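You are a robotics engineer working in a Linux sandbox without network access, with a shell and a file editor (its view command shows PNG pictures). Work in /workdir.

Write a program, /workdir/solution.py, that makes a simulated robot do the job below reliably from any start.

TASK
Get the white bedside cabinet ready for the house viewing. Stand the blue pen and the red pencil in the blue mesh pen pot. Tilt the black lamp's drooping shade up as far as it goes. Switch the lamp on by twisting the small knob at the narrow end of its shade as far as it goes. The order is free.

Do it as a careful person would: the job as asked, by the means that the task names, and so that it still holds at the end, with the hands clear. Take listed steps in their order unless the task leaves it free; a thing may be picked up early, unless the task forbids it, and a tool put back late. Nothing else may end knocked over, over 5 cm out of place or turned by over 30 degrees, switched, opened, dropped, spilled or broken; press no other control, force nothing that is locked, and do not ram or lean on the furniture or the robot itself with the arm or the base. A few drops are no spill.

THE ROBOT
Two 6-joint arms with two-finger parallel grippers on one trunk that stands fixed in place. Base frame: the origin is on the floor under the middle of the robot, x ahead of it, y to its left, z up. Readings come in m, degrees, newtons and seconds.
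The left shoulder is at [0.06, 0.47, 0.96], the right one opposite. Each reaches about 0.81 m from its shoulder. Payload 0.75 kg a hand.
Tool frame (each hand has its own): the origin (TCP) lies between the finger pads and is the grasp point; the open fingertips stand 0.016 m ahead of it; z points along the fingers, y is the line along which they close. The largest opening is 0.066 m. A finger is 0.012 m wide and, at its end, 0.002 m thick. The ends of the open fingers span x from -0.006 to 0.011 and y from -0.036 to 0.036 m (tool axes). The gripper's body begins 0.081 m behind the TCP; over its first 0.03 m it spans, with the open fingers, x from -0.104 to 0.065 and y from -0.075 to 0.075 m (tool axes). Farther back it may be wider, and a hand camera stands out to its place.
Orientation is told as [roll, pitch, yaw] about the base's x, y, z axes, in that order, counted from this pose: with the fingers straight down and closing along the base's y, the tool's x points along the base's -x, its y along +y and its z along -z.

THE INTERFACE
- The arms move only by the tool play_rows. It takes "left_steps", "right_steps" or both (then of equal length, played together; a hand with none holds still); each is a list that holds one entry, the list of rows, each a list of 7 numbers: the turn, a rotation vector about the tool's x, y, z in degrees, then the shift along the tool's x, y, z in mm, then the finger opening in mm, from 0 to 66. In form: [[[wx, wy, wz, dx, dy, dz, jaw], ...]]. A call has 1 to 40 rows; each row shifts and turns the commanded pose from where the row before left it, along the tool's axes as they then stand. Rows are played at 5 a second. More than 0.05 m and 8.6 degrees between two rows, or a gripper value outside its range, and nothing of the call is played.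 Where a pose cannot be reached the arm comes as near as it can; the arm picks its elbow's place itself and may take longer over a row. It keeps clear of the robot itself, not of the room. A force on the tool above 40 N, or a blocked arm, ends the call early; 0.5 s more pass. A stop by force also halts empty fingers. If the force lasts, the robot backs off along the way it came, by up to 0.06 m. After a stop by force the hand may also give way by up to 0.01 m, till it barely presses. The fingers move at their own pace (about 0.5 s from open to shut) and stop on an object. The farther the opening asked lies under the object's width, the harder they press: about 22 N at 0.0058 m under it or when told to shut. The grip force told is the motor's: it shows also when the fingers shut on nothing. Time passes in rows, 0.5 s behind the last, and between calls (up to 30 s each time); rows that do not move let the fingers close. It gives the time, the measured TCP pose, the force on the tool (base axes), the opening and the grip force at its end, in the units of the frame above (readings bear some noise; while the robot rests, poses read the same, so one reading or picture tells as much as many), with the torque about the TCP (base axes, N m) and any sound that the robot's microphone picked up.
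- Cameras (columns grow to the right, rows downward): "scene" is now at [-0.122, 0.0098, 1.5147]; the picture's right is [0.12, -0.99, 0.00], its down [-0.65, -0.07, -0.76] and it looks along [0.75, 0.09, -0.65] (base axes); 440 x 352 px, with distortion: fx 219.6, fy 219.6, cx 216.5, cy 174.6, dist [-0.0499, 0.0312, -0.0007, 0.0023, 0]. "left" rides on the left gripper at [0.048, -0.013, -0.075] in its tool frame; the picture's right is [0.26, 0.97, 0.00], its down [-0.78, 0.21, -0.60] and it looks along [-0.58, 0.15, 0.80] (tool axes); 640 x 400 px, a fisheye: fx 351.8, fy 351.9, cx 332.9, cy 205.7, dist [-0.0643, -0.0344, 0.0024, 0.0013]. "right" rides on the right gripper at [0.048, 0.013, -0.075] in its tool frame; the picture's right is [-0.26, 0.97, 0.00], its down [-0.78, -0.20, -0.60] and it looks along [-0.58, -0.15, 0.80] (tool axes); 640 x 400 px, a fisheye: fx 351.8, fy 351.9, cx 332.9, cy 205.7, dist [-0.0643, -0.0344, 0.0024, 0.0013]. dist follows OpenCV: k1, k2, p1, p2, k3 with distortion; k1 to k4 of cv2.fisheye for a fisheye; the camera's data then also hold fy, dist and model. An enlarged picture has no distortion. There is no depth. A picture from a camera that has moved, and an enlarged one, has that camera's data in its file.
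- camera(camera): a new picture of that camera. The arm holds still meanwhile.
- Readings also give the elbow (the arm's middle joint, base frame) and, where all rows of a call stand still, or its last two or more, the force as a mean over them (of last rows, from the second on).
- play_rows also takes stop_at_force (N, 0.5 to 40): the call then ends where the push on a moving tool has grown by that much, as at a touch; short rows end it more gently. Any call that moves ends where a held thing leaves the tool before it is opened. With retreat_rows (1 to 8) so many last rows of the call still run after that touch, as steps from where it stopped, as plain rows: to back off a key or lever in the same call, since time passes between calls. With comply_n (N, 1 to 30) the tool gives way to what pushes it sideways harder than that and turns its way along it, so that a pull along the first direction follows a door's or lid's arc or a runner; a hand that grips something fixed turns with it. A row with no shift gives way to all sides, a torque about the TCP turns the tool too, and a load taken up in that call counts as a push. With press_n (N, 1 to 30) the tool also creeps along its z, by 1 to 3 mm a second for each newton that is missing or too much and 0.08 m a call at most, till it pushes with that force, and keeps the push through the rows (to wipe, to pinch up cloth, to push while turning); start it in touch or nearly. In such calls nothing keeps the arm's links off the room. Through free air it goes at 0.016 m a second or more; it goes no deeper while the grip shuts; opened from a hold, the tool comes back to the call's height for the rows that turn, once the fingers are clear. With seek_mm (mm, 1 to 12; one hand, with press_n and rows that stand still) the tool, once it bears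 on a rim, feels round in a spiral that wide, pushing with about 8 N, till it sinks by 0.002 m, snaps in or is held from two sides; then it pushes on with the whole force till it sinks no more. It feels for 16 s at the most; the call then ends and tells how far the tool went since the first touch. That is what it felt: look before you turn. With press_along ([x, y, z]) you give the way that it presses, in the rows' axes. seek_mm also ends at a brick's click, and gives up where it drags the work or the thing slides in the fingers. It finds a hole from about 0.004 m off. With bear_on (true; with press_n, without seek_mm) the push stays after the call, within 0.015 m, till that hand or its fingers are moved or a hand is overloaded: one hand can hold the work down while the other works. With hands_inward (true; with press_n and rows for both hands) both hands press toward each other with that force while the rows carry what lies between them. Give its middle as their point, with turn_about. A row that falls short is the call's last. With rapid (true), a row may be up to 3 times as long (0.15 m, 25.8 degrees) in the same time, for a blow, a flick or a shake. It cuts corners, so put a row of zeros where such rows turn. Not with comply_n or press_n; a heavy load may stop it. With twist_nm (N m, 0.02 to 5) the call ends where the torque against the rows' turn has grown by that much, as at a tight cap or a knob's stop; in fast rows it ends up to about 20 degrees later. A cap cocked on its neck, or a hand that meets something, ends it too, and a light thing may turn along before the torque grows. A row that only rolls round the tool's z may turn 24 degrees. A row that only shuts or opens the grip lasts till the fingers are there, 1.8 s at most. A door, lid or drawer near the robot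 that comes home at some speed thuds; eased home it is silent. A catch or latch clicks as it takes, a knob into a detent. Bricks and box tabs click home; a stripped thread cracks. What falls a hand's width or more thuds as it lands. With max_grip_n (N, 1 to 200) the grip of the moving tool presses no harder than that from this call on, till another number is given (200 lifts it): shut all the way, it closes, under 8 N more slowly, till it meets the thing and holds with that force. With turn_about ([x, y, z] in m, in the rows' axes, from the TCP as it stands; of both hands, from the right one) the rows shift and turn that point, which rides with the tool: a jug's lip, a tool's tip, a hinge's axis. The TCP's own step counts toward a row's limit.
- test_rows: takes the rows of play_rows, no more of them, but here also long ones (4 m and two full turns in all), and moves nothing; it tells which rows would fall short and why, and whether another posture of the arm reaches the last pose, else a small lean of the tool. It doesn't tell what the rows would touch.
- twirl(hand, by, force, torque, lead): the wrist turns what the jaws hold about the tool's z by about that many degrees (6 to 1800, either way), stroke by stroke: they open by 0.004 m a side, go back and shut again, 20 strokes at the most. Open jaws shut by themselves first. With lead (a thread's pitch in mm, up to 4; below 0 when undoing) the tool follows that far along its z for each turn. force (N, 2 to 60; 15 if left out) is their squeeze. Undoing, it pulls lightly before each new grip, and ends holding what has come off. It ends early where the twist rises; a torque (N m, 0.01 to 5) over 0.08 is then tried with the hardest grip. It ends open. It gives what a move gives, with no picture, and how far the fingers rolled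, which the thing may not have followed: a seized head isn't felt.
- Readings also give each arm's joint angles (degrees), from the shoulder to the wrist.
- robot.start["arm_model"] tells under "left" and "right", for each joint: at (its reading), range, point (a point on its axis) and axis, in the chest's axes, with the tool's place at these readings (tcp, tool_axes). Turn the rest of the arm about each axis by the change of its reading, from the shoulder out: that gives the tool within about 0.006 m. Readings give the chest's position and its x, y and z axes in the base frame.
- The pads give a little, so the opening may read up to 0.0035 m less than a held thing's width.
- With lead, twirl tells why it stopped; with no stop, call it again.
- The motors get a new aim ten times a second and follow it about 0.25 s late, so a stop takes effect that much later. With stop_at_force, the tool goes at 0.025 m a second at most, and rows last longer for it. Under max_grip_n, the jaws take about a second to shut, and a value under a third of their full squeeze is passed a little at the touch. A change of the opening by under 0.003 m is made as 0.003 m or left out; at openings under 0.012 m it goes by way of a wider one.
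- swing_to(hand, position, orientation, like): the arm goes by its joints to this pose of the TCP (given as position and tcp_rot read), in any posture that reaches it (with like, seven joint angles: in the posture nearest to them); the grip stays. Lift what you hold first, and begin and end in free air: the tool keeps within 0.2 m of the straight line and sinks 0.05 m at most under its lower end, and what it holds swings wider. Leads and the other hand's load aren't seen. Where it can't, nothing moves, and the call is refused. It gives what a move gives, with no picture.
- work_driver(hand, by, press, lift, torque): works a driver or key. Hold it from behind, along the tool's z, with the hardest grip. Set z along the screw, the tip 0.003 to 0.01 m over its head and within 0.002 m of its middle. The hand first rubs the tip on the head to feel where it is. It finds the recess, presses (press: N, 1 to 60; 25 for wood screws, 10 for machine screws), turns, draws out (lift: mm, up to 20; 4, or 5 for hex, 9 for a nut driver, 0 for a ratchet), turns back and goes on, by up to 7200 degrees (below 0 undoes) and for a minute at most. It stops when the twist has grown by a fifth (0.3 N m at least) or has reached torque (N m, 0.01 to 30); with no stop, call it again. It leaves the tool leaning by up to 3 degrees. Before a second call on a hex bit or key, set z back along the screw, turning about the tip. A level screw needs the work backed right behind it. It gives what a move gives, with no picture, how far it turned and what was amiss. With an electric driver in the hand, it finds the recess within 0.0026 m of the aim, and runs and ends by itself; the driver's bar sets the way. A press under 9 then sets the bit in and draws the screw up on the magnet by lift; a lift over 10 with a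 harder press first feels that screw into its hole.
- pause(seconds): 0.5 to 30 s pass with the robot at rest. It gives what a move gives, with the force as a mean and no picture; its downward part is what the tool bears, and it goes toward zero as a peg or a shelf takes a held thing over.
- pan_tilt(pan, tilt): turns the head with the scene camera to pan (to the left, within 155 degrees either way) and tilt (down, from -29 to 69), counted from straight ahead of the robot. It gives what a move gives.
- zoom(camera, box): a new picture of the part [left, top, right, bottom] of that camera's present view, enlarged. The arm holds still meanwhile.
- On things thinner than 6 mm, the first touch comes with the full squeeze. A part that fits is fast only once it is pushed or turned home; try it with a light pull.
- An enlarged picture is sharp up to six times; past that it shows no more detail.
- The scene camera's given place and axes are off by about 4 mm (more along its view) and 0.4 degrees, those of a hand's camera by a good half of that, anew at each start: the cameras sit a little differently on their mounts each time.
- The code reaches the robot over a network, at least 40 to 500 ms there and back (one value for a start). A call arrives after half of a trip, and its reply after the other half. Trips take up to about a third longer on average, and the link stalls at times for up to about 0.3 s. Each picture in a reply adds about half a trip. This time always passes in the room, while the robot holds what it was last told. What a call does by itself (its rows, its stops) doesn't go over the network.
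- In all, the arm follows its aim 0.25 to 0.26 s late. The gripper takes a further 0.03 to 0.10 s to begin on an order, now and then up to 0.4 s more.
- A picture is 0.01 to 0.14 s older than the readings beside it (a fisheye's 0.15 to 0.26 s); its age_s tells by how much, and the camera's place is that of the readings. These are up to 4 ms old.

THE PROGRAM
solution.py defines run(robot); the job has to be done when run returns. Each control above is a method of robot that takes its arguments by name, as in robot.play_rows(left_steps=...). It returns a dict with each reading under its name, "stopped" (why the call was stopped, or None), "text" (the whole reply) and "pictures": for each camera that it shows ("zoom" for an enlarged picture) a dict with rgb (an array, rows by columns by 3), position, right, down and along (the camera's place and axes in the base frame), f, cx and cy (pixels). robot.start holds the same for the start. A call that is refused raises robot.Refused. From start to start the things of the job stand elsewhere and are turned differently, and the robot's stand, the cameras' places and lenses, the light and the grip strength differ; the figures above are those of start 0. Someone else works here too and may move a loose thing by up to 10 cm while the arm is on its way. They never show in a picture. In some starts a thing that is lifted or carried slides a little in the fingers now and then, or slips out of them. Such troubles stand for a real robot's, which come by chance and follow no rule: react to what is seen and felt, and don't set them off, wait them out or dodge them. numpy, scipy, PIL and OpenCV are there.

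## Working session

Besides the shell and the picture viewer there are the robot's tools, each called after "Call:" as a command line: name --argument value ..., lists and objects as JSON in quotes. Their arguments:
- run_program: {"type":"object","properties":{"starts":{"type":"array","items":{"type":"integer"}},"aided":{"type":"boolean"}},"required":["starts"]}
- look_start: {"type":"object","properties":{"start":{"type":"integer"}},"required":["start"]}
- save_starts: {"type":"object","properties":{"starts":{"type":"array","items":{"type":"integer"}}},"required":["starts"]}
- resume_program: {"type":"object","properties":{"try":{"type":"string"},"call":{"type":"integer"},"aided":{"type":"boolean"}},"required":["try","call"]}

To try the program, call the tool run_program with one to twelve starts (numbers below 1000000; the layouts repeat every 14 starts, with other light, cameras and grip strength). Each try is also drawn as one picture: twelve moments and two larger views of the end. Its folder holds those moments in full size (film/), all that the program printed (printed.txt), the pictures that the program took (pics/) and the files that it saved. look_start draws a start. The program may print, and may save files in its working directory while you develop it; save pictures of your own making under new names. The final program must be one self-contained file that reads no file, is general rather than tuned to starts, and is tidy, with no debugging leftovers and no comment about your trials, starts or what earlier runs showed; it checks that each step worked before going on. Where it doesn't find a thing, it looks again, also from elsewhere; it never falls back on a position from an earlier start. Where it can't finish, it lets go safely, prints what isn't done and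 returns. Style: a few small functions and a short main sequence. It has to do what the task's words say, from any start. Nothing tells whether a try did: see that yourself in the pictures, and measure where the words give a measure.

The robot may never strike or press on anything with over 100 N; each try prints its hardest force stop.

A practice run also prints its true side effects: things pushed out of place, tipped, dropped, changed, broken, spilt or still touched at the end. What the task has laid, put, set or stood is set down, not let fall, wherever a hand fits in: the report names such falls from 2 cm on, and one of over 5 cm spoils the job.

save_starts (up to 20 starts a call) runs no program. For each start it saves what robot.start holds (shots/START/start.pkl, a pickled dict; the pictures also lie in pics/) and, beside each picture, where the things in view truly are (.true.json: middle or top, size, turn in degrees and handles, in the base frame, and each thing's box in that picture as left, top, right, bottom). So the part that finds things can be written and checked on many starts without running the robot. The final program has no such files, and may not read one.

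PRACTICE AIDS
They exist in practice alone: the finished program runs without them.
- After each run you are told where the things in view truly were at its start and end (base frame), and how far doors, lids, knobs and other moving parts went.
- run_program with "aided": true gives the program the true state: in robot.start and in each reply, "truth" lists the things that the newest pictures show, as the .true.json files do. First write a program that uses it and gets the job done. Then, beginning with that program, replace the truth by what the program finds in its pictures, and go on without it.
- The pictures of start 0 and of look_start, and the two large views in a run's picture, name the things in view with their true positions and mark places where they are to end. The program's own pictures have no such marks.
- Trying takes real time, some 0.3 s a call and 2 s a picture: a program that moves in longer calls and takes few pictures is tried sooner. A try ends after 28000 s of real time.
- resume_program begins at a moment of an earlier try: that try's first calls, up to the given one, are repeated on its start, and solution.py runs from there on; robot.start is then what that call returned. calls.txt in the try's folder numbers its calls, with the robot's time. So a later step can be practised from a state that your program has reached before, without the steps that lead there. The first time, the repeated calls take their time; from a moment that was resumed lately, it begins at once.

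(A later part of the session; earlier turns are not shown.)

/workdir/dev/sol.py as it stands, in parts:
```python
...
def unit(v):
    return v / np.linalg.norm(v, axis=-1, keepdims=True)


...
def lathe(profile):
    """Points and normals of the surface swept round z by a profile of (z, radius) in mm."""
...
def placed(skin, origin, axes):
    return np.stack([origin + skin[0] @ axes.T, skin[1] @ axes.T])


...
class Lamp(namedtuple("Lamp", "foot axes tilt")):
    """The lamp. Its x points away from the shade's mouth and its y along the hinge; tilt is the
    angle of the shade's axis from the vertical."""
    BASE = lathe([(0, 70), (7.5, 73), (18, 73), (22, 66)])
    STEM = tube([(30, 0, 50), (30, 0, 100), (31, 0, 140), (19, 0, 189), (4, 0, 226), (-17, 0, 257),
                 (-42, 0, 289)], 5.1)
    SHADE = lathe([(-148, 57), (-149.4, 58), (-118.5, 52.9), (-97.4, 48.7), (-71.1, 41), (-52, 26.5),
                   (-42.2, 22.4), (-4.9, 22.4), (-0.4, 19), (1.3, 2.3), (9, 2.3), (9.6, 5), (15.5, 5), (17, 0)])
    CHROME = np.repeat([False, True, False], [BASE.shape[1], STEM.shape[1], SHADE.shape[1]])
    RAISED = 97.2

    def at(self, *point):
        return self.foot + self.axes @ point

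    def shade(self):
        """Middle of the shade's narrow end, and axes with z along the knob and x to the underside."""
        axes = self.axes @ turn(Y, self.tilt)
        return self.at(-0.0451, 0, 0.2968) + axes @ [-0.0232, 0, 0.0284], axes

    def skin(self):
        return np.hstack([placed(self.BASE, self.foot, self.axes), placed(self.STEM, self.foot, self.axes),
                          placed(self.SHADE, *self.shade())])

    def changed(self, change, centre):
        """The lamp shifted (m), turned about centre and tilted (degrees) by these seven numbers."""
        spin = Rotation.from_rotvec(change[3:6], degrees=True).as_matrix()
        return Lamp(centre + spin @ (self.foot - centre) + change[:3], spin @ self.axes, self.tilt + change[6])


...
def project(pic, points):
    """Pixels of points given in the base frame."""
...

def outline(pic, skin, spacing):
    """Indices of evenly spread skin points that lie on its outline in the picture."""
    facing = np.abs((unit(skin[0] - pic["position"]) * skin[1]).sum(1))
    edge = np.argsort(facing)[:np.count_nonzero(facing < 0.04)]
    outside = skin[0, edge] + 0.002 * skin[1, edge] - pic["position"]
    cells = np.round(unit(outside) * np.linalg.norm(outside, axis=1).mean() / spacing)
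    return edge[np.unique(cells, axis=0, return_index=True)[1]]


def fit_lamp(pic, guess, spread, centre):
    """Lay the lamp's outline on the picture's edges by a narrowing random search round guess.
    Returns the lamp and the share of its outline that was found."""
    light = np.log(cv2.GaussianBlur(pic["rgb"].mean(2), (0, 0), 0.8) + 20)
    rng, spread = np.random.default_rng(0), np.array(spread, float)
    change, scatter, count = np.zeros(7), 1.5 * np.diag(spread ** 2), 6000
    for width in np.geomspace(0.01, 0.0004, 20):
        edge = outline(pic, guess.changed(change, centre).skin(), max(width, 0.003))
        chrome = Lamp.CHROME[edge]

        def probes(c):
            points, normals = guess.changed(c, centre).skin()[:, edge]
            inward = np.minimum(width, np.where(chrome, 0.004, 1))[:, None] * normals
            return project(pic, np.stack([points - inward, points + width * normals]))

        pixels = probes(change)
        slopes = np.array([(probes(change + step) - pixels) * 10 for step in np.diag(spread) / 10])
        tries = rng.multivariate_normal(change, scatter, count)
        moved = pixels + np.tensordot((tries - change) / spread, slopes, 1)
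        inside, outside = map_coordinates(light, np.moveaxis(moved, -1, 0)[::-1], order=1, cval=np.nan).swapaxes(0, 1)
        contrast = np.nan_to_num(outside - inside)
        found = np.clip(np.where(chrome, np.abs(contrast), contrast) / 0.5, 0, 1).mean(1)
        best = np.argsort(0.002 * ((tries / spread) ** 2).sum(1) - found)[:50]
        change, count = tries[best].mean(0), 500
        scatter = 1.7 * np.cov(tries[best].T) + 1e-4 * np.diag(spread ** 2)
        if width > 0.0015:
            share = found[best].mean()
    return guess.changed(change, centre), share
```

```bash
cd /workdir; cat dev/lib.py; cat dev/t5.py; cat dev/calib.py; cat dev/mont.py
```

```text
import numpy as np, cv2, json, pickle, warnings
warnings.simplefilter("ignore")
from scipy.spatial.transform import Rotation as Rot
np.set_printoptions(precision=4, suppress=True, linewidth=160)
R0=np.diag([-1.,1,-1])
def unit(v): v=np.asarray(v,float); return v/np.linalg.norm(v,axis=-1,keepdims=True)
def R_of(rpy): return Rot.from_euler('xyz',rpy,degrees=True).as_matrix()@R0
def rpy_of(R): return Rot.from_matrix(R@R0.T).as_euler('xyz',degrees=True).tolist()
def rot(axis,deg): return Rot.from_rotvec(unit(axis)*np.radians(deg)).as_matrix()
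def frame(z,x):
    z=unit(z); x=np.asarray(x,float); x=unit(x-z*(x@z)); return np.column_stack([x,np.cross(z,x),z])
def pose(r,h): return np.array(r[h+'_position']),R_of(r[h+'_tcp_rot'])
def rows_between(p0,Ra,p1,Rb,jaw,step=0.02,turn=6,n=None):
    rv=Rot.from_matrix(Ra.T@Rb).as_rotvec()
    if n is None: n=int(max(1,np.ceil(np.linalg.norm(p1-p0)/step),np.ceil(np.degrees(np.linalg.norm(rv))/turn)))
    out=[]
    for i in range(n):
        Ri=Ra@Rot.from_rotvec(rv*i/n).as_matrix()
        out.append([*np.degrees(rv/n),*(Ri.T@(p1-p0)/n*1000),jaw])
    return [[float(v) for v in r] for r in out]
def show(r,h,tag=''):
    print(tag,'t',r['time'],r[h+'_position'],r[h+'_tcp_rot'],'F',r[h+'_wrist_force'],'M',r[h+'_moment'],'open',r[h+'_opening'],r[h+'_grasp_force'],'q',r[h+'_joint angles'],r['stopped'] or '')
def loadpic(path):
    d=json.load(open(path[:-4]+'.json')); d={k:(np.array(v) if isinstance(v,list) else v) for k,v in d.items()}
    d['rgb']=cv2.imread(path)[:,:,::-1].copy(); return d
def axes(p): return np.column_stack([p['right'],p['down'],p['along']])
def project(p,X):
    Y=(np.atleast_2d(X)-p['position'])@axes(p)
    m=p.get('model')
    if m=='fisheye':
        r=np.hypot(Y[:,0],Y[:,1]); t=np.arctan2(r,Y[:,2]); k=p['dist']
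        td=t*(1+k[0]*t**2+k[1]*t**4+k[2]*t**6+k[3]*t**8)
        xy=Y[:,:2]*(td/np.maximum(r,1e-9))[:,None]
    else:
        xy=Y[:,:2]/Y[:,2:]
        if m=='radial':
            k1,k2,p1,p2,k3=p['dist']; x,y=xy.T; r2=x*x+y*y; s=1+k1*r2+k2*r2**2+k3*r2**3
            xy=np.column_stack([x*s+2*p1*x*y+p2*(r2+2*x*x),y*s+p1*(r2+2*y*y)+2*p2*x*y])
    return xy*[p['f'],p.get('fy',p['f'])]+[p['cx'],p['cy']]
def rays(p,uv):
    uv=np.atleast_2d(np.asarray(uv,float)); xy=(uv-[p['cx'],p['cy']])/[p['f'],p.get('fy',p['f'])]
    m=p.get('model')
    if m=='fisheye':
        td=np.linalg.norm(xy,axis=1); t=td.copy(); k=p['dist']
        for _ in range(20): t=td/(1+k[0]*t**2+k[1]*t**4+k[2]*t**6+k[3]*t**8)
        Y=np.column_stack([xy*(np.sin(t)/np.maximum(td,1e-9))[:,None],np.cos(t)])
    else:
        if m=='radial': xy=cv2.undistortPoints(xy[:,None,:],np.eye(3),np.asarray(p['dist']))[:,0]
        Y=np.column_stack([xy,np.ones(len(xy))])
    return unit(Y@axes(p).T)
def onplane(p,uv,z):
    d=rays(p,uv); return p['position']+d*((z-p['position'][2])/d[:,2])[:,None]

SIDE={'left':-1,'right':1}
def Rz(a): return rot([0,0,1],a)
def Ry(a): return rot([0,1,0],a)
def ik(h,p,R):
    s=SIDE[h]; S=np.array([.06,-.47*s,.96]); w=p-.2*R[:,2]-S; D=np.linalg.norm(w)
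    if D>.604: return []
    az=np.degrees(np.arctan2(w[1],w[0])); e=np.degrees(np.arctan2(np.hypot(w[0],w[1]),w[2]))
    a=e-np.degrees(np.arccos((.306**2+D*D-.09)/(2*.306*D))); f=e+np.degrees(np.arccos((.09+D*D-.306**2)/(2*.3*D)))
    A,B,C=Rot.from_matrix((Rz(az)@Ry(f)).T@R).as_euler('ZYZ',degrees=True)
    wrap=lambda x:(x+180)%360-180
    return [np.array([s*az,a-11.3,0,f-a+11.3,s*wrap(x),y,s*wrap(z)]) for x,y,z in ((A,B,C),(A+180,-B,C+180))]
class Arm:
    def __init__(s,robot,h): s.robot,s.h=robot,h; s.take(robot.start)
    def take(s,r,tag=None):
        s.r=r; s.p,s.R=pose(r,s.h); s.open=r[s.h+'_opening']
        if not hasattr(s,'jaw'): s.jaw=min(66,s.open*1000)
        if tag is not None: show(r,s.h,tag)
        return r
    def play(s,rows,tag='',**k):
        for i in range(0,len(rows),40):
            r=s.take(s.robot.play_rows(**{s.h+'_steps':[rows[i:i+40]]},**k),tag)
            if r['stopped']: break
        return r
    def go(s,p,R=None,tag='go',step=.015,turn=6,n=1,**k):
        R=s.R if R is None else R
        for i in range(n):
            r=s.play(rows_between(s.p,s.R,np.array(p,float),R,s.jaw,step,turn),tag,**k)
            if np.linalg.norm(s.p-p)<.0012: break
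        return r
    def path(s,poses,tag='path',step=.015,turn=6,**k):
        rows=[];a=(s.p,s.R)
        for b in poses: rows+=rows_between(*a,*b,s.jaw,step,turn); a=b
        return s.play(rows,tag,**k)
    def swing(s,p,R,br=0,tag='swing'):
        q=ik(s.h,np.array(p,float),R); print('  ik',q[br] if q else None)
        return s.take(s.robot.swing_to(hand=s.h,position=[float(v) for v in p],orientation=rpy_of(R),like=q[br].tolist()),tag)
    def grip(s,j,**k): s.jaw=j; return s.play([[0,0,0,0,0,0,j]],'grip',**k)
    def cam(s): return s.robot.camera(camera=s.h)['pictures'][s.h]
def lampframe(x,y,yaw,tilt):
    ex=np.array([np.cos(np.radians(yaw)),np.sin(np.radians(yaw)),0]); ez=np.array([0,0,1.]); t=np.radians(tilt+62.4)
    piv=np.array([x,y,1.017])-.0452*ex; a=np.sin(t)*ex+np.cos(t)*ez; n=-np.cos(t)*ex+np.sin(t)*ez
    return piv,piv+.0285*a+.0238*n,a,n,np.cross(ez,ex)
def zoomat(robot,p,X,half):
    u,v=project(p,X)[0]; k=half*p['f']/np.linalg.norm(X-p['position'])
    return robot.zoom(camera='scene',box=[int(u-k*1.25),int(v-k),int(u+k*1.25),int(v+k)])
def tr(r,*names):
    for t in r.get('truth',[]):
        if t['name'] in names: print('   T',t['name'],t['centre'],t.get('now'),t.get('yaw'),t.get('tilt'))
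    return {t['name']:t for t in r.get('truth',[])}
from lib import loadpic; from mont import mont; import time
from sol import *
np.set_printoptions(precision=1,suppress=True)
def TL(x,y,yaw,t): return Lamp(np.array([x,y,.72]),turn(Z,yaw),t+62.2)
def overlay(pic,ls,sc=1):
    im=cv2.resize(pic['rgb'][:,:,::-1].copy(),None,fx=sc,fy=sc,interpolation=cv2.INTER_CUBIC)
    for l,col in zip(ls,[(0,255,0),(0,0,255)]):
        s=l.skin()
        for u,v in project(pic,s[0,outline(pic,s,.003)]):
            if abs(u)<3000 and abs(v)<3000: cv2.circle(im,(int((u+.5)*sc),int((v+.5)*sc)),1,col,-1)
    return im
if __name__=='__main__':
  T0=(.46,-.095,-82,-28);T1=(.474,-.089,-83,34.9)
  ims=[]
  for f,T in (('005_start5/pics/003_zoom',T0),('006_start5/pics/030_zoom',(.472,-.09,-80,4.3)),('006_start5/pics/040_zoom',(.474,-.089,-83,35)),('007_start5/pics/069_zoom',T1)):
    p=loadpic('../runs/'+f+'.png'); l0=TL(T[0]+.01,T[1]-.01,T[2]+12,T[3]-10); t=time.time()
    l,s=fit_lamp(p,l0,[.015,.015,.004,.3,.3,15,15],l0.foot); print(f,round(s,2),(l.foot-TL(*T).foot)*1000,Rotation.from_matrix(l.axes).as_euler('xyz',degrees=True),round(l.tilt-62.2,1),'cap err',(l.shade()[0]-TL(*T).shade()[0])*1000,time.time()-t)
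    ims.append(overlay(p,[l],sc=1))
  for f,T in [('006_start5/pics/%s_right'%i,T0) for i in ('005','008','012')]+[('007_start5/pics/%s_right'%i,T1) for i in ('064','068','080')]+[('009_start5/pics/%s'%i,T1) for i in '066_right 067_zoom 071_right 072_zoom 075_right 076_zoom 080_right 081_zoom 085_right 086_zoom'.split()]:
    p=loadpic('../runs/'+f+'.png'); l0=TL(*T); t=time.time()
    l,s=fit_lamp(p,l0,[.01]*3+[3]*3+[.5],p['position'])
    print(f,round(s,2),Rotation.from_matrix(l.axes@l0.axes.T).as_rotvec(degrees=True),'cap',(l.shade()[0]-l0.shade()[0])*1000,'neck',(l.at(.03,0,.13)-l0.at(.03,0,.13))*1000)
    ims.append(overlay(p,[l]))
  mont([ims[i] for i in (2,3,8,9,12,18)],cols=3,w=500)
from fit import *; from mont import mont
from scipy.optimize import least_squares
SH0=np.array([(-156,57),(-120,52.5),(-90,46),(-72,41),(-50,25),(-42,22.3),(-3,22),(0,18),(1,2.6),(9,2.6),(10,5.2),(15,5.2),(17,3),(17.2,0)],float)
BA0=np.array([(0,70),(8,74),(18,74),(22,66)],float)
NE0=np.array([(30,50),(33,100),(32,140),(24,189),(8,226),(-13,257),(-39,289)],float)
def unpack(g):
    a=SH0.size;b=a+BA0.size;c=b+len(NE0)
    N=NE0.copy();N[:,0]+=g[b:c]
    return SH0+g[:a].reshape(-1,2),BA0+g[a:b].reshape(-1,2),N,5.3+g[c],g[c+1:c+6]
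NG=SH0.size+BA0.size+len(NE0)+6
def lathe2(P,P0,rim=False):
    d=np.diff(P,axis=0); d0=np.diff(P0,axis=0); sl=np.arctan2(-d[:,1],d[:,0]); s0=np.arctan2(-d0[:,1],d0[:,0]); out=[]
    if rim: out+=[(*P[0],b) for b in np.arange(-3.0,s0[0],.06)]
    for i,a in enumerate(sl):
        n=max(1,int(np.linalg.norm(d0[i])/2))
        out+=[(*(P[i]+d[i]*(k+.5)/n),a) for k in range(n)]
        if i+1<len(sl): out+=[(*P[i+1],b) for b in np.arange(s0[i],s0[i+1],.06)]
    s,r,a=np.array(out).T[:,:,None]; phi=np.linspace(0,2*np.pi,120,endpoint=False)
    return np.stack([r*np.cos(phi),r*np.sin(phi),s+0*phi],-1).reshape(-1,3)/1000,np.stack([np.cos(a)*np.cos(phi),np.cos(a)*np.sin(phi),np.sin(a)+0*phi],-1).reshape(-1,3)
from functools import lru_cache
@lru_cache(200)
def local(g):
    sh,ba,ne,nr,e=unpack(np.array(g)); ps,ns=lathe2(sh,SH0,True); pb,nb=lathe2(ba,BA0)
    P=[ps,pb];Nn=[ns,nb];K=[np.full(len(ps),1),np.full(len(pb),0)]
    for i in range(len(ne)-1):
        a,b=[np.array([x,0,z]) for x,z in ne[i:i+2]]
        p,n=lathe2(np.array([(0,nr),(np.linalg.norm(b-a),nr)]),np.array([(0,5),(20,5.)])); F=frame(b-a,[0,1,0])
        P.append(a/1000+p@F.T);Nn.append(n@F.T);K.append(np.full(len(p),2))
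    return np.vstack(P),np.vstack(Nn),np.concatenate(K),e
def world(g,l,idx=slice(None)):
    p,n,k,e=local(tuple(g)); p,n,k=p[idx].copy(),n[idx].copy(),k[idx]; S=Ry(l.tilt+e[4]); m=k==1
    p[m]=PIVOT+[e[0]/1000,0,e[1]/1000]+(p[m]+CAP+[e[2]/1000,0,e[3]/1000])@S.T; n[m]=n[m]@S.T
    return l.foot+p@l.R.T,n@l.R.T,k
T0=(.46,-.095,-82,-28);T1=(.474,-.089,-83,34.9)
SC=[('003_start5/pics/001_zoom',T0),('003_start5/pics/003_zoom',T0),('005_start5/pics/003_zoom',T0),('006_start5/pics/030_zoom',(.472,-.09,-80,4.3)),('009_start5/pics/059_zoom',T1),('009_start5/pics/060_zoom',T1),('009_start5/pics/061_zoom',T1)]
HC=[('009_start5/pics/%s_zoom'%i,T1) for i in ('067','072','076','081','086')]+[('006_start5/pics/%s_right'%i,T0) for i in ('005','012')]+[('003_start5/pics/004_zoom',T0)]
V=[]
for f,T in SC: V.append(dict(p=loadpic('../runs/'+f+'.png'),l=truelamp(*T),j=0))
X=[np.array([0,0,0,0,0,0.])]
X[0]=fit(V[2]['p'],V[2]['l'],[.004]*3+[.4]*3+[.1],V[2]['p']['position'])[2][:6]
for f,T in HC:
    p=loadpic('../runs/'+f+'.png'); l=truelamp(*T); X.append(fit(p,l,[.01]*3+[3]*3+[.1],p['position'],'sn')[2][:6]); V.append(dict(p=p,l=l,j=len(X)-1))
X=np.array(X); g=np.zeros(NG)
def lam(v,X): return moved(v['l'],np.append(X[v['j']],0),v['p']['position'])
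for it,rng_ in enumerate((6,5,4,3,2,2)):
    for v in V:
        p,n,k=world(g,lam(v,X)); pic=v['p']; m=np.abs((unit(p-pic['position'])*n).sum(1)); i=np.argsort(m); i=i[m[i]<.035]
        uv=project(pic,p[i]); i=i[np.unique(np.round(uv/5),axis=0,return_index=True)[1]]
        uv=project(pic,p[i]); nn=project(pic,p[i]+.001*n[i])-uv; s=np.linalg.norm(nn,axis=1); nn=unit(nn)
        G=cv2.GaussianBlur((pic['rgb'].astype(np.float32).mean(2)),(0,0),.8)
        t=np.linspace(-1,1,41)[None]*np.maximum(rng_*s[:,None]*.6,2.5)
        S=lambda o:map_coordinates(G,(uv[:,None]+(t+o)[...,None]*nn[:,None]).transpose(2,0,1)[::-1],order=1,cval=np.nan)
        d=np.nan_to_num(S(1)-S(-1)); d=np.where((k[i]==2)[:,None],np.abs(d),d); b=d.argmax(1); r=np.arange(len(i))
        ok=(d[r,b]>30)&(b>0)&(b<40)&((k[i]==2)|(S(-3)[r,b]<70))
        v.update(i=i[ok],t=(uv+t[r,b][:,None]*nn)[ok],n=nn[ok],w=np.where(k[i][ok]==2,.4,1))
    def res(z):
        g=z[:NG];X=z[NG:].reshape(-1,6)*([.001]*3+[1]*3); o=[g/4,X[0]/([.004]*3+[.4]*3),(X[1:]/([.02]*3+[6]*3)).ravel(),g[-5:]/[.4,.4,1,1,.4]]
        for v in V: o.append(((project(v['p'],world(g,lam(v,X),v['i'])[0])-v['t'])*v['n']).sum(1)*v['w'])
        return np.concatenate(o)
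    z=np.concatenate([g,(X/([.001]*3+[1]*3)).ravel()]); r=least_squares(res,z,loss='cauchy',f_scale=1,max_nfev=6,diff_step=None)
    g=r.x[:NG];X=r.x[NG:].reshape(-1,6)*([.001]*3+[1]*3); print(it,len(r.fun),np.median(np.abs(r.fun)))
np.set_printoptions(precision=1)
for u in unpack(g): print(np.round(u,1).tolist())
np.set_printoptions(precision=4);print(X)
ims=[]
for v in V:
    im=v['p']['rgb'][:,:,::-1].copy(); im=cv2.resize(im,None,fx=2,fy=2)
    for u in project(v['p'],world(g,lam(v,X),v['i'])[0]): cv2.circle(im,tuple(((u+.5)*2).astype(int).tolist()),1,(0,255,0),-1)
    ims.append(im)
mont([ims[i] for i in (0,4,6,8,11,14)],cols=3,w=620)
import sys,cv2,numpy as np,glob
def mont(files,out='/workdir/tmp/a.png',cols=3,w=600,label=True):
    ims=[]
    for f in files:
        im=cv2.imread(f) if isinstance(f,str) else f
        s=w/im.shape[1]; im=cv2.resize(im,None,fx=s,fy=s,interpolation=cv2.INTER_AREA if s<1 else cv2.INTER_CUBIC)
        if label and isinstance(f,str): cv2.putText(im,'/'.join(f.split('/')[-3:]).replace('/pics/',' ')[:-4],(4,14),0,0.45,(0,255,255),1)
        ims.append(im)
    rows=[]
    for i in range(0,len(ims),cols):
        r=ims[i:i+cols]; H=max(x.shape[0] for x in r)
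        r=np.hstack([np.pad(x,((0,H-x.shape[0]),(0,0),(0,0))) for x in r])
        rows.append(r)
    W=max(r.shape[1] for r in rows)
    cv2.imwrite(out,np.vstack([np.pad(r,((0,0),(0,W-r.shape[1]),(0,0))) for r in rows]))
if __name__=='__main__':
    mont(sys.argv[3:],cols=int(sys.argv[1]),w=int(sys.argv[2]))
```

View /workdir/start0/pics/000_scene.png

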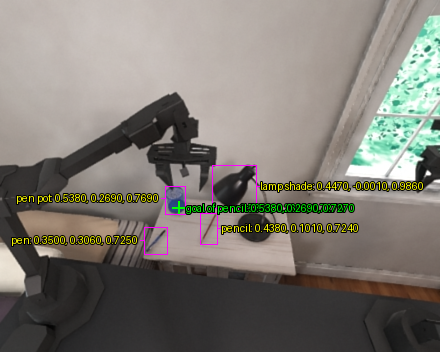

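```bash
cd /workdir; cat runs/006_start5/printed.txt | cut -c1-260; cat runs/006_start5/calls.txt | head -60; ls runs/006_start5; ls shots/5 shots/5/pics; cat shots/5/pics/000_scene.true.json | head -c 3000
```

```text
  ik [ 28.6105 -19.5491   0.      98.564   -0.     100.9851  28.6105]
swing t 1.6 [0.2832, 0.3468, 1.1151] [0.4, 1.2, 0.0] F [10.9, -7.2, 9.6] M [0.14, 0.35, 0.04] open 0.066 0.1 q [28.7, -18.0, 0.0, 98.2, 0.2, 101.2, 28.8] 
  ik [ 28.6105 -18.1969   0.      91.4957   0.     106.7012  28.6105]
swing t 3.7 [0.2838, -0.3468, 1.1448] [-0.7, 1.3, -0.1] F [11.4, 6.3, 9.8] M [-0.18, 0.38, 0.02] open 0.066 0.0 q [28.8, -16.6, 0.0, 91.1, 0.0, 106.9, 28.9] 
  ik [   8.6854   34.8235    0.       95.7847   72.6088   74.8213 -128.1344]
swing t 6.9 [0.4756, -0.2194, 0.8964] [1.2, -66.7, 97.5] F [0.5, -0.5, 4.2] M [0.11, 0.19, 0.4] open 0.066 0.1 q [8.9, 35.2, 0.0, 95.5, 72.0, 75.0, -127.8] 
go t 9.4 [0.4702, -0.1769, 0.8776] [1.2, -66.9, 96.6] F [-11.4, -4.9, 4.8] M [0.09, 0.14, 0.38] open 0.066 0.0 q [14.3, 37.7, 0.0, 95.4, 76.7, 70.0, -128.9] 
go t 10.6 [0.4712, -0.175, 0.8776] [-0.2, -67.2, 98.0] F [-15.3, -4.9, 4.5] M [-0.08, 0.03, 0.12] open 0.066 0.1 q [14.5, 37.9, 0.0, 95.2, 77.1, 69.9, -129.6] 
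go t 13.2 [0.4632, -0.1295, 0.8603] [-0.1, -67.3, 98.1] F [-14.7, -7.0, 5.1] M [0.14, 0.18, 0.35] open 0.066 0.1 q [20.2, 41.1, 0.0, 93.1, 81.1, 65.8, -129.9] 
go t 14.4 [0.4661, -0.1282, 0.8609] [-0.5, -66.9, 98.5] F [-15.2, -7.0, 4.4] M [0.32, 0.16, 0.24] open 0.066 0.1 q [20.3, 41.3, 0.0, 92.2, 80.5, 65.6, -129.2] 
grip t 16.9 [0.466, -0.1277, 0.8596] [-1.7, -66.8, 100.2] F [-5.9, -5.1, 4.6] M [0.16, -0.06, 0.46] open 0.0109 24.3 q [20.4, 41.6, 0.0, 91.9, 80.3, 65.8, -129.7] 
   T lamp shade [0.449, -0.003, 0.986] -28.0 None None
   T lamp switch [0.461, -0.054, 1.063] 0.0 None None
   T desk lamp [0.472, -0.095, 0.871] None -76.0 0
grip t 19.2 [0.2816, 0.3495, 1.1133] [0.7, 1.2, 0.1] F [4.4, -0.7, -1.5] M [-0.04, 0.15, -0.07] open 0.0 18.1 q [28.5, -18.5, 0.0, 98.9, 0.0, 101.0, 28.6] 
  ik [ 73.6647  23.0975   0.     117.7052 -96.4778  84.7434 141.1004]
swing t 22.3 [0.3611, 0.1517, 0.9789] [4.2, -89.5, 4.4] F [1.8, -3.1, 4.0] M [0.05, -0.2, 0.33] open 0.0 18.6 q [73.4, 23.1, 0.0, 117.4, -95.8, 84.5, 140.7] 
path t 26.6 [0.3651, -0.0555, 0.9013] [84.0, -88.9, -76.4] F [-3.8, 27.5, 6.7] M [-0.04, 0.0, -0.36] open 0.0 18.3 q [79.0, 63.8, 0.0, 53.4, -91.4, 86.9, 116.1] 
   T lamp shade [0.449, -0.003, 0.986] -28.2 None None
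   T lamp switch [0.462, -0.053, 1.063] 0.0 None None
   T desk lamp [0.472, -0.095, 0.871] None -76.0 0
go t 30.4 [0.4513, -0.0474, 0.9083] [-73.3, -89.8, 81.4] F [-12.1, 29.2, 7.2] M [-0.06, 0.01, 0.4] open 0.0 18.5 q [70.5, 67.6, 0.0, 44.1, -94.2, 79.4, 112.2] 
go t 31.6 [0.4551, -0.0466, 0.9085] [-80.9, -89.8, 89.0] F [-5.2, 8.5, 4.1] M [-0.06, 0.05, 0.37] open 0.0 18.0 q [70.1, 67.7, 0.0, 43.9, -94.3, 78.9, 112.2] 
   T lamp shade [0.449, -0.003, 0.986] -28.2 None None
   T lamp switch [0.462, -0.053, 1.063] 0.0 None None
   T desk lamp [0.472, -0.095, 0.871] None -76.0 0
path t 35.1 [0.4478, -0.0182, 0.9001] [80.3, -87.3, -73.1] F [8.9, -30.0, -13.1] M [0.06, 0.02, 0.17] open 0.0 17.3 q [69.7, 60.4, 0.0, 60.7, -96.4, 78.5, 118.9] 
 t 35.1 [0.4653, -0.1258, 0.8596] [-2.1, -66.9, 100.7] F [-3.6, -2.2, 3.2] M [0.06, -0.1, 0.33] open 0.0109 24.1 q [20.6, 41.7, 0.0, 91.8, 80.4, 65.7, -129.8] 
   T lamp shade [0.45, 0.002, 0.99] -23.4 None None
   T lamp switch [0.463, -0.055, 1.062] 0.0 None None
   T desk lamp [0.471, -0.093, 0.871] None -77.0 0
path t 39.8 [0.4447, 0.0139, 0.9435] [71.7, -89.9, -64.0] F [7.3, -26.6, -11.6] M [0.02, -0.02, 0.24] open 0.0 18.3 q [68.9, 49.6, 0.0, 73.9, -97.5, 78.7, 124.0] 
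 t 39.8 [0.4644, -0.1234, 0.8598] [-1.9, -66.9, 100.4] F [-3.2, 1.4, 2.8] M [-0.04, -0.13, 0.22] open 0.0109 23.9 q [20.9, 41.7, 0.0, 91.8, 80.6, 65.5, -129.7] 
   T lamp shade [0.454, 0.012, 1.017] 4.3 None None
   T lamp switch [0.469, -0.072, 1.054] 0.0 None None
   T desk lamp [0.472, -0.09, 0.871] None -80.0 0
path t 43.8 [0.4432, 0.0352, 0.9688] [-39.1, -89.5, 47.1] F [6.4, -25.3, -11.5] M [0.05, -0.16, 0.47] open 0.0 18.7 q [68.2, 43.4, 0.0, 80.4, -97.4, 78.3, 124.8] 
 t 43.8 [0.4644, -0.1229, 0.8598] [-1.6, -67.0, 100.1] F [-2.0, 2.5, 2.2] M [0.02, -0.05, 0.24] open 0.0109 23.8 q [21.0, 41.7, 0.0, 91.8, 80.7, 65.5, -129.6] 
   T lamp shade [0.457, 0.01, 1.036] 23.1 None None
   T lamp switch [0.471, -0.081, 1.044] 0.0 None None
   T desk lamp [0.473, -0.089, 0.871] None -81.0 0
path t 46.9 [0.4437, 0.0438, 0.9859] [-103.9, -89.6, 112.2] F [8.0, -23.6, -11.6] M [-0.03, -0.22, 0.32] open 0.0 17.3 q [67.7, 40.5, 0.0, 82.5, -97.7, 78.4, 124.1] 
 t 46.9 [0.4646, -0.123, 0.8597] [-1.4, -67.0, 99.9] F [-2.6, 2.6, 3.1] M [0.08, -0.09, 0.18] open 0.0109 23.7 q [21.0, 41.7, 0.0, 91.7, 80.8, 65.5, -129.5] 
   T lamp shade [0.46, 0.006, 1.046] 33.7 None None
   T lamp switch [0.473, -0.085, 1.036] 0.0 None None
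   T desk lamp [0.473, -0.089, 0.871] None -82.0 0
path t 49.8 [0.444, 0.0447, 0.9883] [78.3, -89.4, -70.2] F [9.0, -24.3, -14.4] M [0.01, -0.14, -0.15] open 0.0 18.3 q [67.7, 40.0, 0.0, 82.9, -97.6, 78.0, 123.0] 
 t 49.8 [0.4648, -0.123, 0.8597] [-1.3, -67.0, 99.8] F [-1.8, 2.1, 3.2] M [-0.08, -0.15, 0.0] open 0.0109 24.3 q [21.0, 41.8, 0.0, 91.7, 80.8, 65.5, -129.5] 
   T lamp shade [0.46, 0.005, 1.047] 35.0 None None
   T lamp switch [0.473, -0.086, 1.035] 0.0 None None
   T desk lamp [0.473, -0.089, 0.871] None -82.0 0
path t 52.7 [0.4432, 0.0467, 0.9904] [63.2, -89.0, -54.9] F [8.2, -19.2, -19.4] M [0.02, -0.26, -0.08] open 0.0 18.3 q [67.7, 39.3, 0.0, 83.4, -97.3, 77.9, 122.5] 
 t 52.7 [0.4651, -0.1229, 0.86] [-1.1, -67.1, 99.4] F [-3.1, 2.4, 3.3] M [-0.01, -0.08, 0.01] open 0.0109 24.5 q [20.9, 41.8, 0.0, 91.7, 80.9, 65.5, -129.4] 
   T lamp shade [0.463, 0.004, 1.048] 35.0 None None
   T lamp switch [0.474, -0.087, 1.036] 0.0 None None
   T desk lamp [0.474, -0.089, 0.872] None -83.0 0
path t 55.1 [0.4424, 0.0466, 0.9905] [59.9, -88.7, -51.6] F [-0.5, 1.3, -0.4] M [0.0, 0.07, -0.24] open 0.0003 1.0 q [67.8, 39.2, 0.0, 83.5, -97.0, 77.9, 122.1] stopped in row 4 (left hand): the force on the tool passed its limit at 40 N (the readings are from
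 t 55.1 [0.4649, -0.1227, 0.86] [-0.9, -67.0, 99.3] F [-3.9, -1.3, -0.5] M [0.21, -0.01, 0.07] open 0.0109 24.1 q [21.0, 41.8, 0.0, 91.7, 80.9, 65.4, -129.3] stopped in row 4 (left hand): the force on the tool passed its limit at 40 N (the readings are from af
   T lamp shade [0.463, 0.005, 1.048] 35.0 None None
   T lamp switch [0.474, -0.086, 1.036] 0.0 None None
   T desk lamp [0.474, -0.089, 0.872] None -83.0 0
go t 57.8 [0.4425, 0.0462, 0.9766] [-103.2, -89.2, 111.2] F [1.8, -4.4, 4.8] M [-0.04, 0.38, -0.25] open 0.0 0.0 q [67.8, 41.0, 0.0, 83.9, -98.4, 78.4, 126.5] 
   T lamp shade [0.463, 0.006, 1.047] 35.0 None None
   T lamp switch [0.474, -0.085, 1.035] 0.0 None None
   T desk lamp [0.474, -0.089, 0.871] None -83.0 0
go t 61.0 [0.3465, 0.0357, 0.9532] [90.1, -88.4, -82.0] F [4.5, -15.5, -5.7] M [-0.03, 0.16, -0.39] open 0.0 0.0 q [79.1, 41.1, 0.0, 89.2, -91.8, 87.9, 128.7] 
grip t 63.0 [0.4649, -0.1221, 0.8604] [-0.8, -67.2, 99.2] F [-2.0, 0.8, 1.3] M [-0.28, -0.15, -0.31] open 0.066 0.0 q [21.0, 41.8, 0.0, 91.6, 80.9, 65.5, -129.2] 
go t 65.7 [0.4775, -0.2187, 0.8879] [2.2, -67.2, 95.9] F [14.7, 3.5, -9.5] M [-0.15, -0.18, -0.39] open 0.066 0.0 q [8.8, 36.5, 0.0, 95.5, 73.0, 74.5, -128.7] 
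   T lamp shade [0.463, 0.006, 1.047] 34.9 None None
   T lamp switch [0.474, -0.085, 1.036] 0.0 None None
   T desk lamp [0.474, -0.089, 0.871] None -83.0 0
1 1.6 s swing_to
2 3.7 s swing_to
3 6.9 s swing_to
4 7.4 s camera
5 9.4 s play_rows
6 10.6 s play_rows
7 11.1 s camera
8 13.2 s play_rows
9 14.4 s play_rows
10 15.0 s camera
11 16.9 s play_rows
12 17.4 s zoom
13 19.2 s play_rows
14 22.3 s swing_to
15 26.6 s play_rows
16 27.0 s camera
17 27.8 s zoom
18 30.4 s play_rows
19 31.6 s play_rows
20 32.0 s zoom
21 35.1 s play_rows
22 35.6 s zoom
23 39.8 s play_rows
24 40.4 s zoom
25 43.8 s play_rows
26 44.5 s zoom
27 46.9 s play_rows
28 47.3 s zoom
29 49.8 s play_rows
30 50.3 s zoom
31 52.7 s play_rows
32 53.2 s zoom
33 55.1 s play_rows
34 55.6 s zoom
35 57.8 s play_rows
36 58.3 s zoom
37 61.0 s play_rows
38 63.0 s play_rows
39 65.7 s play_rows
40 66.2 s zoom
calls.txt
film
film.png
pics
printed.txt
solution.py
shots/5:
pics
start.pkl

shots/5/pics:
000_left.json
000_left.png
000_left.true.json
000_right.json
000_right.png
000_right.true.json
000_scene.json
000_scene.png
000_scene.true.json
{"time_s": 0.0, "things": [{"name": "pen", "centre": [0.34, 0.121, 0.725], "size": [0.142, 0.012, 0.01], "yaw": 119.0, "tilt": 0, "foot_top_z": [0.72, 0.73], "box": [171, 218, 206, 234]}, {"name": "pen pot", "centre": [0.408, 0.267, 0.769], "size": [0.08, 0.08, 0.098], "yaw": 179.0, "tilt": 0, "foot_top_z": [0.72, 0.818], "box": [137, 187, 164, 219]}, {"name": "pencil", "centre": [0.557, 0.085, 0.724], "size": [0.172, 0.008, 0.008], "yaw": 108.0, "tilt": 0, "foot_top_z": [0.72, 0.728], "box": [183, 180, 212, 187]}, {"name": "lamp shade", "centre": [0.447, -0.001, 0.986], "handles": [[0.451, -0.033, 1.033]], "moves": "turns", "axis": [0.99, 0.14, 0.0], "pivot": [0.454, -0.05, 1.017], "now":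 -28.0, "shut_open": [-30.0, 35.0], "box": [197, 133, 242, 182]}, {"name": "lamp switch", "centre": [0.454, -0.053, 1.063], "handles": [[0.454, -0.054, 1.065]], "moves": "turns", "axis": [0.08, -0.56, 0.83], "pivot": [0.453, -0.047, 1.054], "now": -0.0, "shut_open": [0.0, 90.0]}, {"name": "desk lamp", "centre": [0.46, -0.095, 0.871], "size": [0.148, 0.148, 0.303], "yaw": -82.0, "tilt": 0, "foot_top_z": [0.72, 1.023], "box": [226, 146, 262, 216]}]}
```

```bash
cd /workdir; python3 dev/mont.py 3 600 runs/009_start5/pics/0{67,72,76,81,86}_zoom.png runs/009_start5/pics/059_zoom.png; cat solution.py; nproc
```

```text
import sys; sys.path.insert(0,'/workdir/dev')
from lib import *
def run(robot):
    sc=loadpic('/workdir/runs/006_start5/pics/000_scene.png')
    r=robot.pause(seconds=.5); robot.start.update(r)
    L,A=Arm(robot,'left'),Arm(robot,'right')
    L.go([.33,.2,1.0]); L.swing([0.25,0.45,1.0],R0)
    lamp=(.474,-.089,-83)
    piv,cap,a,n,h=lampframe(*lamp,35)
    A.go([.44,-.28,.95])
    zoomat(robot,sc,cap-.07*a,.085)
    zoomat(robot,sc,np.array([.474,-.089,.76]),.11)
    zoomat(robot,sc,np.array([.474,-.05,.92]),.2)
    zoomat(robot,sc,np.array([.6,-.35,.9]),.2)
    x=unit(-n-.5*h); R=frame(-a,x)
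    for da,dn in ((.11,.09),(.07,.09),(.07,.06),(.07,.035),(.045,.035)):
        A.go(cap+da*a+dn*x-.012*h-.015*n,R,n=2); A.cam(); robot.zoom(camera='right',box=[180,0,520,340])
2
```

View /workdir/tmp/a.png

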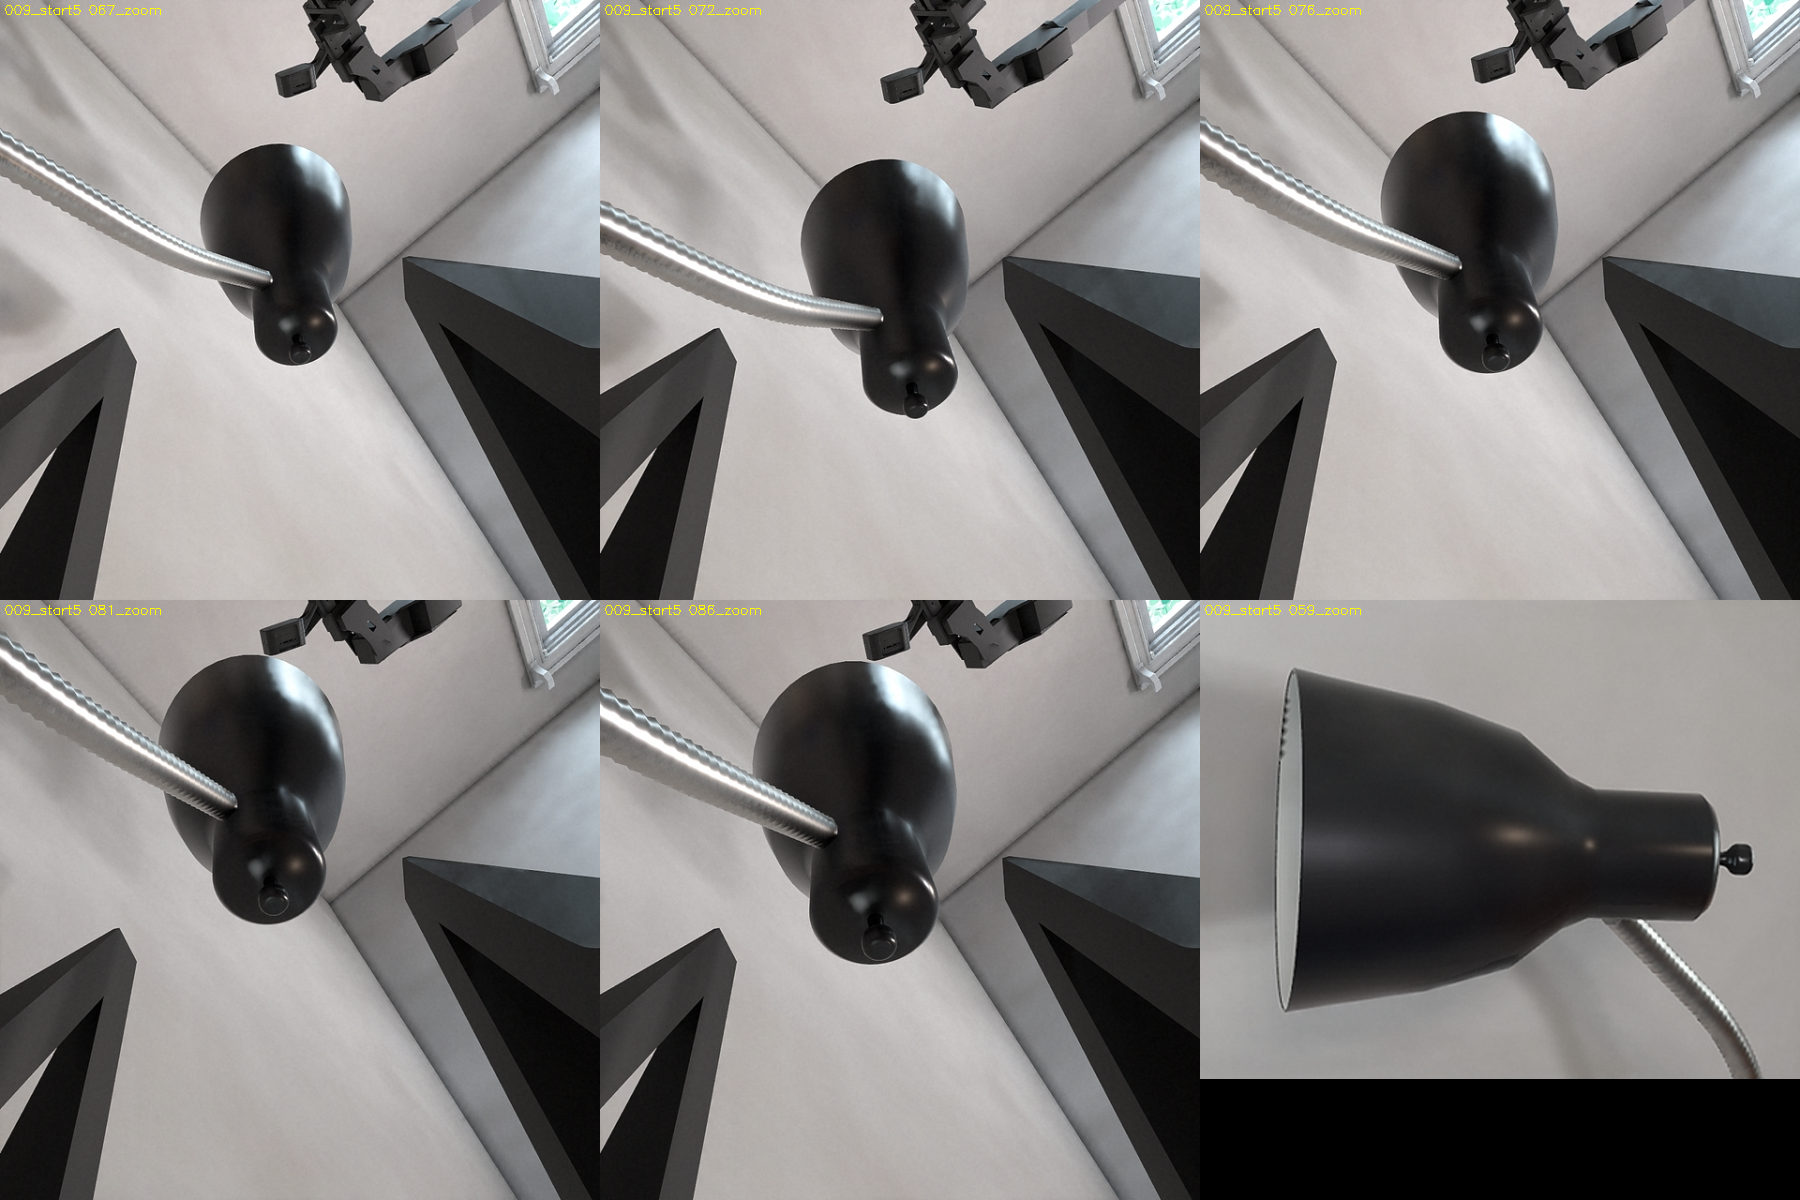

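```bash
cd /workdir/dev; python3 - <<'E'
s=open('sol.py').read()
i=s.index('def outline(')
s=s[:i]+'''def outline(pic, skin, spacing):
    """Indices of evenly spread skin points that stand against the background in the picture."""
    sight = unit(skin[0] - pic["position"])
    distance = np.linalg.norm(skin[0] - pic["position"], axis=1)
    facing = np.abs((sight * skin[1]).sum(1))
    edge = np.argsort(facing)[:np.count_nonzero(facing < 0.04)]
    beside = unit(skin[0, edge] + 0.005 * skin[1, edge] - pic["position"])
    free = cKDTree(sight, balanced_tree=False).query(beside)[0] * distance[edge] > 0.003
    cells = np.round(beside[free] * distance.mean() / spacing)
    return edge[free][np.unique(cells, axis=0, return_index=True)[1]]


def sample(image, pixels):
    return map_coordinates(image, np.moveaxis(pixels, -1, 0)[::-1], order=1, cval=np.nan)


def fit_lamp(pic, guess, spread, centre):
    """Lay the lamp's outline on the picture's edges, first by a narrowing random search round guess,
    then by least squares. Returns the lamp and the share of its outline that was found."""
    light = np.log(cv2.GaussianBlur(pic["rgb"].mean(2), (0, 0), 0.8) + 20)
    rng, spread = np.random.default_rng(0), np.array(spread, float)

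    def linearised(change, width):
        """Pixels inside and outside the outline, how they move with each number, and which are chrome."""
        edge = outline(pic, guess.changed(change * spread, centre).skin(), max(width, 0.002))
        depth = np.minimum(width, np.where(Lamp.CHROME[edge], 0.004, 1))[:, None]
        skins = [guess.changed(c * spread, centre).skin(edge) for c in [change, *(change + np.eye(7) / 10)]]
        pixels = project(pic, np.array([[points - depth * out, points + width * out] for points, out in skins]))
        return pixels[0], (pixels[1:] - pixels[0]) * 10, Lamp.CHROME[edge]

    def search():
        change, scatter, count = np.zeros(7), 1.5 * np.eye(7), 5000
        for width in np.geomspace(0.01, 0.0015, 10):
            pixels, slopes, chrome = linearised(change, width)
            tries = rng.multivariate_normal(change, scatter, count)
            inside, outside = sample(light, pixels + np.tensordot(tries - change, slopes, 1)).swapaxes(0, 1)
            contrast = np.nan_to_num(outside - inside)
            found = np.clip(np.where(chrome, np.abs(contrast), contrast) / 0.5, 0, 1).mean(1)
            best = tries[np.argsort(0.002 * (tries ** 2).sum(1) - found)[:50]]
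            change, scatter, count = best.mean(0), 1.7 * np.cov(best.T) + 1e-4 * np.eye(7), 600
        return change

    def polish(change):
        for reach in (5, 5, 4, 3, 2, 1.5, 1.5):
            pixels, slopes, chrome = linearised(change, 0.001)
            middle, across = pixels.mean(0), unit(pixels[1] - pixels[0])
            pixels_a_mm = np.maximum(np.linalg.norm(pixels[1] - pixels[0], axis=1) / 2, 1)
            offsets = np.linspace(-reach, reach, 41)[:, None] * pixels_a_mm
            step = np.nan_to_num(sample(light, middle + (offsets[..., None] + 1.5) * across)
                                 - sample(light, middle + (offsets[..., None] - 1.5) * across))
            step = np.where(chrome, np.abs(step), step)
            miss, sharp = offsets[step.argmax(0), np.arange(len(middle))], step.max(0) > 0.2
            jacobian, move = (slopes.mean(1) * across).sum(2).T, np.zeros(7)
            for _ in range(5):
                weight = sharp * np.where(chrome, 0.2, 1) / (1 + ((miss - jacobian @ move) * 3 / reach / pixels_a_mm) ** 2)
                weighted = jacobian.T * weight
                move = np.linalg.solve(weighted @ jacobian + np.eye(7), weighted @ miss - change)
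            change = change + move
        shown = ~np.isnan(sample(light, middle)) & ~chrome
        return (sharp & shown & (np.abs(miss) < pixels_a_mm)).sum() / max(shown.sum(), 40), change

    share, change = max((polish(search()) for _ in range(3)), key=lambda fit: fit[0])
    return guess.changed(change * spread, centre), share
'''
s=s.replace('''    def skin(self):
        return np.hstack([placed(self.BASE, self.foot, self.axes), placed(self.STEM, self.foot, self.axes),
                          placed(self.SHADE, *self.shade())])
''','''    def skin(self, chosen=slice(None)):
        return np.where(self.HINGED[chosen, None], placed(self.PARTS[:, chosen], *self.shade()),
                        placed(self.PARTS[:, chosen], self.foot, self.axes))
''')
s=s.replace('''    CHROME = np.repeat([False, True, False], [BASE.shape[1], STEM.shape[1], SHADE.shape[1]])
''','''    PARTS = np.hstack([BASE, STEM, SHADE])
    _, CHROME, HINGED = np.repeat(np.eye(3, dtype=bool), [BASE.shape[1], STEM.shape[1], SHADE.shape[1]], axis=1)
''')
s=s.replace("BASE = lathe([(0, 70), (7.5, 73), (18, 73), (22, 66)])","BASE = lathe([(0, 69), (0, 70), (7.5, 73), (18, 73), (22, 66), (23, 60)])")
s=s.replace("SHADE = lathe([(-148, 57), (-149.4, 58),","SHADE = lathe([(-149, 57), (-149.4, 58),")
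open('sol.py','w').write(s)
E
sed -i 's/print(f,round(s,2),Rotation/print(f,round(time.time()-t,1),round(s,2),Rotation/' t5.py; python3 t5.py
```

```text
005_start5/pics/003_zoom 1.0 [ 1.2 -3.6 -5.5] [ -0.7  -0.1 -81.9] -27.8 cap err [ 4.9 -2.4 -5.7] 1.5876379013061523
006_start5/pics/030_zoom 0.75 [ 1.9 -3.6 -6.2] [ -0.7  -0.1 -80.3] 4.1 cap err [ 5.7 -2.4 -6.2] 1.5680835247039795
006_start5/pics/040_zoom 0.73 [-0.5 -2.6 -2.8] [ -0.7   0.2 -82.7] 35.1 cap err [ 3.2 -3.5 -2.8] 1.5858089923858643
007_start5/pics/069_zoom 0.84 [-0. -3. -4.] [ -0.6  -0.1 -83.5] 34.8 cap err [ 3.2 -2.  -4. ] 1.603292465209961
006_start5/pics/005_right 1.3 0.81 [-5.2 -2.2  0.9] cap [-16.   27.5 -27.9] neck [ -6.9   9.8 -19.5]
006_start5/pics/008_right 1.4 0.84 [-4.5 -1.6 -0.1] cap [-18.1  26.3 -24. ] neck [-12.7  10.5 -16.9]
006_start5/pics/012_right 1.3 0.77 [-4.3 -1.8 -0.1] cap [-19.7  25.5 -19.1] neck [-13.6  10.7 -12.3]
007_start5/pics/064_right 1.1 0.82 [-4.7 -1.  -1. ] cap [-14.2  21.3 -15. ] neck [-11.9   5.9 -10.7]
007_start5/pics/068_right 1.1 0.83 [-4.4 -1.8 -1.1] cap [-14.1  18.6 -15. ] neck [ -9.3   4.2 -10.8]
007_start5/pics/080_right 1.3 0.89 [-5.4 -0.  -0.4] cap [-11.4  15.5 -22.3] neck [-11.8  -1.8 -17.2]
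009_start5/pics/066_right 1.5 0.51 [-2.7 -1.3  0.2] cap [-17.8  33.9 -16.6] neck [-13.4  25.2 -14.3]
009_start5/pics/067_zoom 1.5 0.87 [-5.2  0.   1.3] cap [-20.4  23.1 -22.9] neck [-19.2   6.7 -18.3]
009_start5/pics/071_right 1.5 0.76 [-5.2 -0.2  1.3] cap [-19.2  25.5 -17.8] neck [-17.3   8.7 -13.4]
009_start5/pics/072_zoom 1.4 0.84 [-4.6 -1.9  0.9] cap [-20.2  22.5 -19.9] neck [-13.3   7.8 -15.7]
009_start5/pics/075_right 1.4 0.72 [-5.6  0.2  1. ] cap [-17.   23.  -17.8] neck [-16.7   4.9 -12.8]
009_start5/pics/076_zoom 1.2 0.85 [-5.3 -0.2  0.9] cap [-17.6  20.3 -19.3] neck [-16.2   3.4 -14.5]
009_start5/pics/080_right 1.3 0.66 [-4.9 -0.6  0.1] cap [-15.6  20.  -18.9] neck [-13.6   4.2 -14.6]
009_start5/pics/081_zoom 1.2 0.51 [-0.9 -3.3 -3.6] cap [-15.3  24.9 -16.5] neck [ -7.5  21.4 -15.1]
009_start5/pics/085_right 1.2 0.58 [-4.3 -0.3  0. ] cap [-14.5  21.5 -14.8] neck [-13.3   7.6 -11.2]
009_start5/pics/086_zoom 1.2 0.54 [-0.4 -2.4 -3.9] cap [-15.1  22.9 -14.6] neck [-10.2  21.3 -13.9]
```

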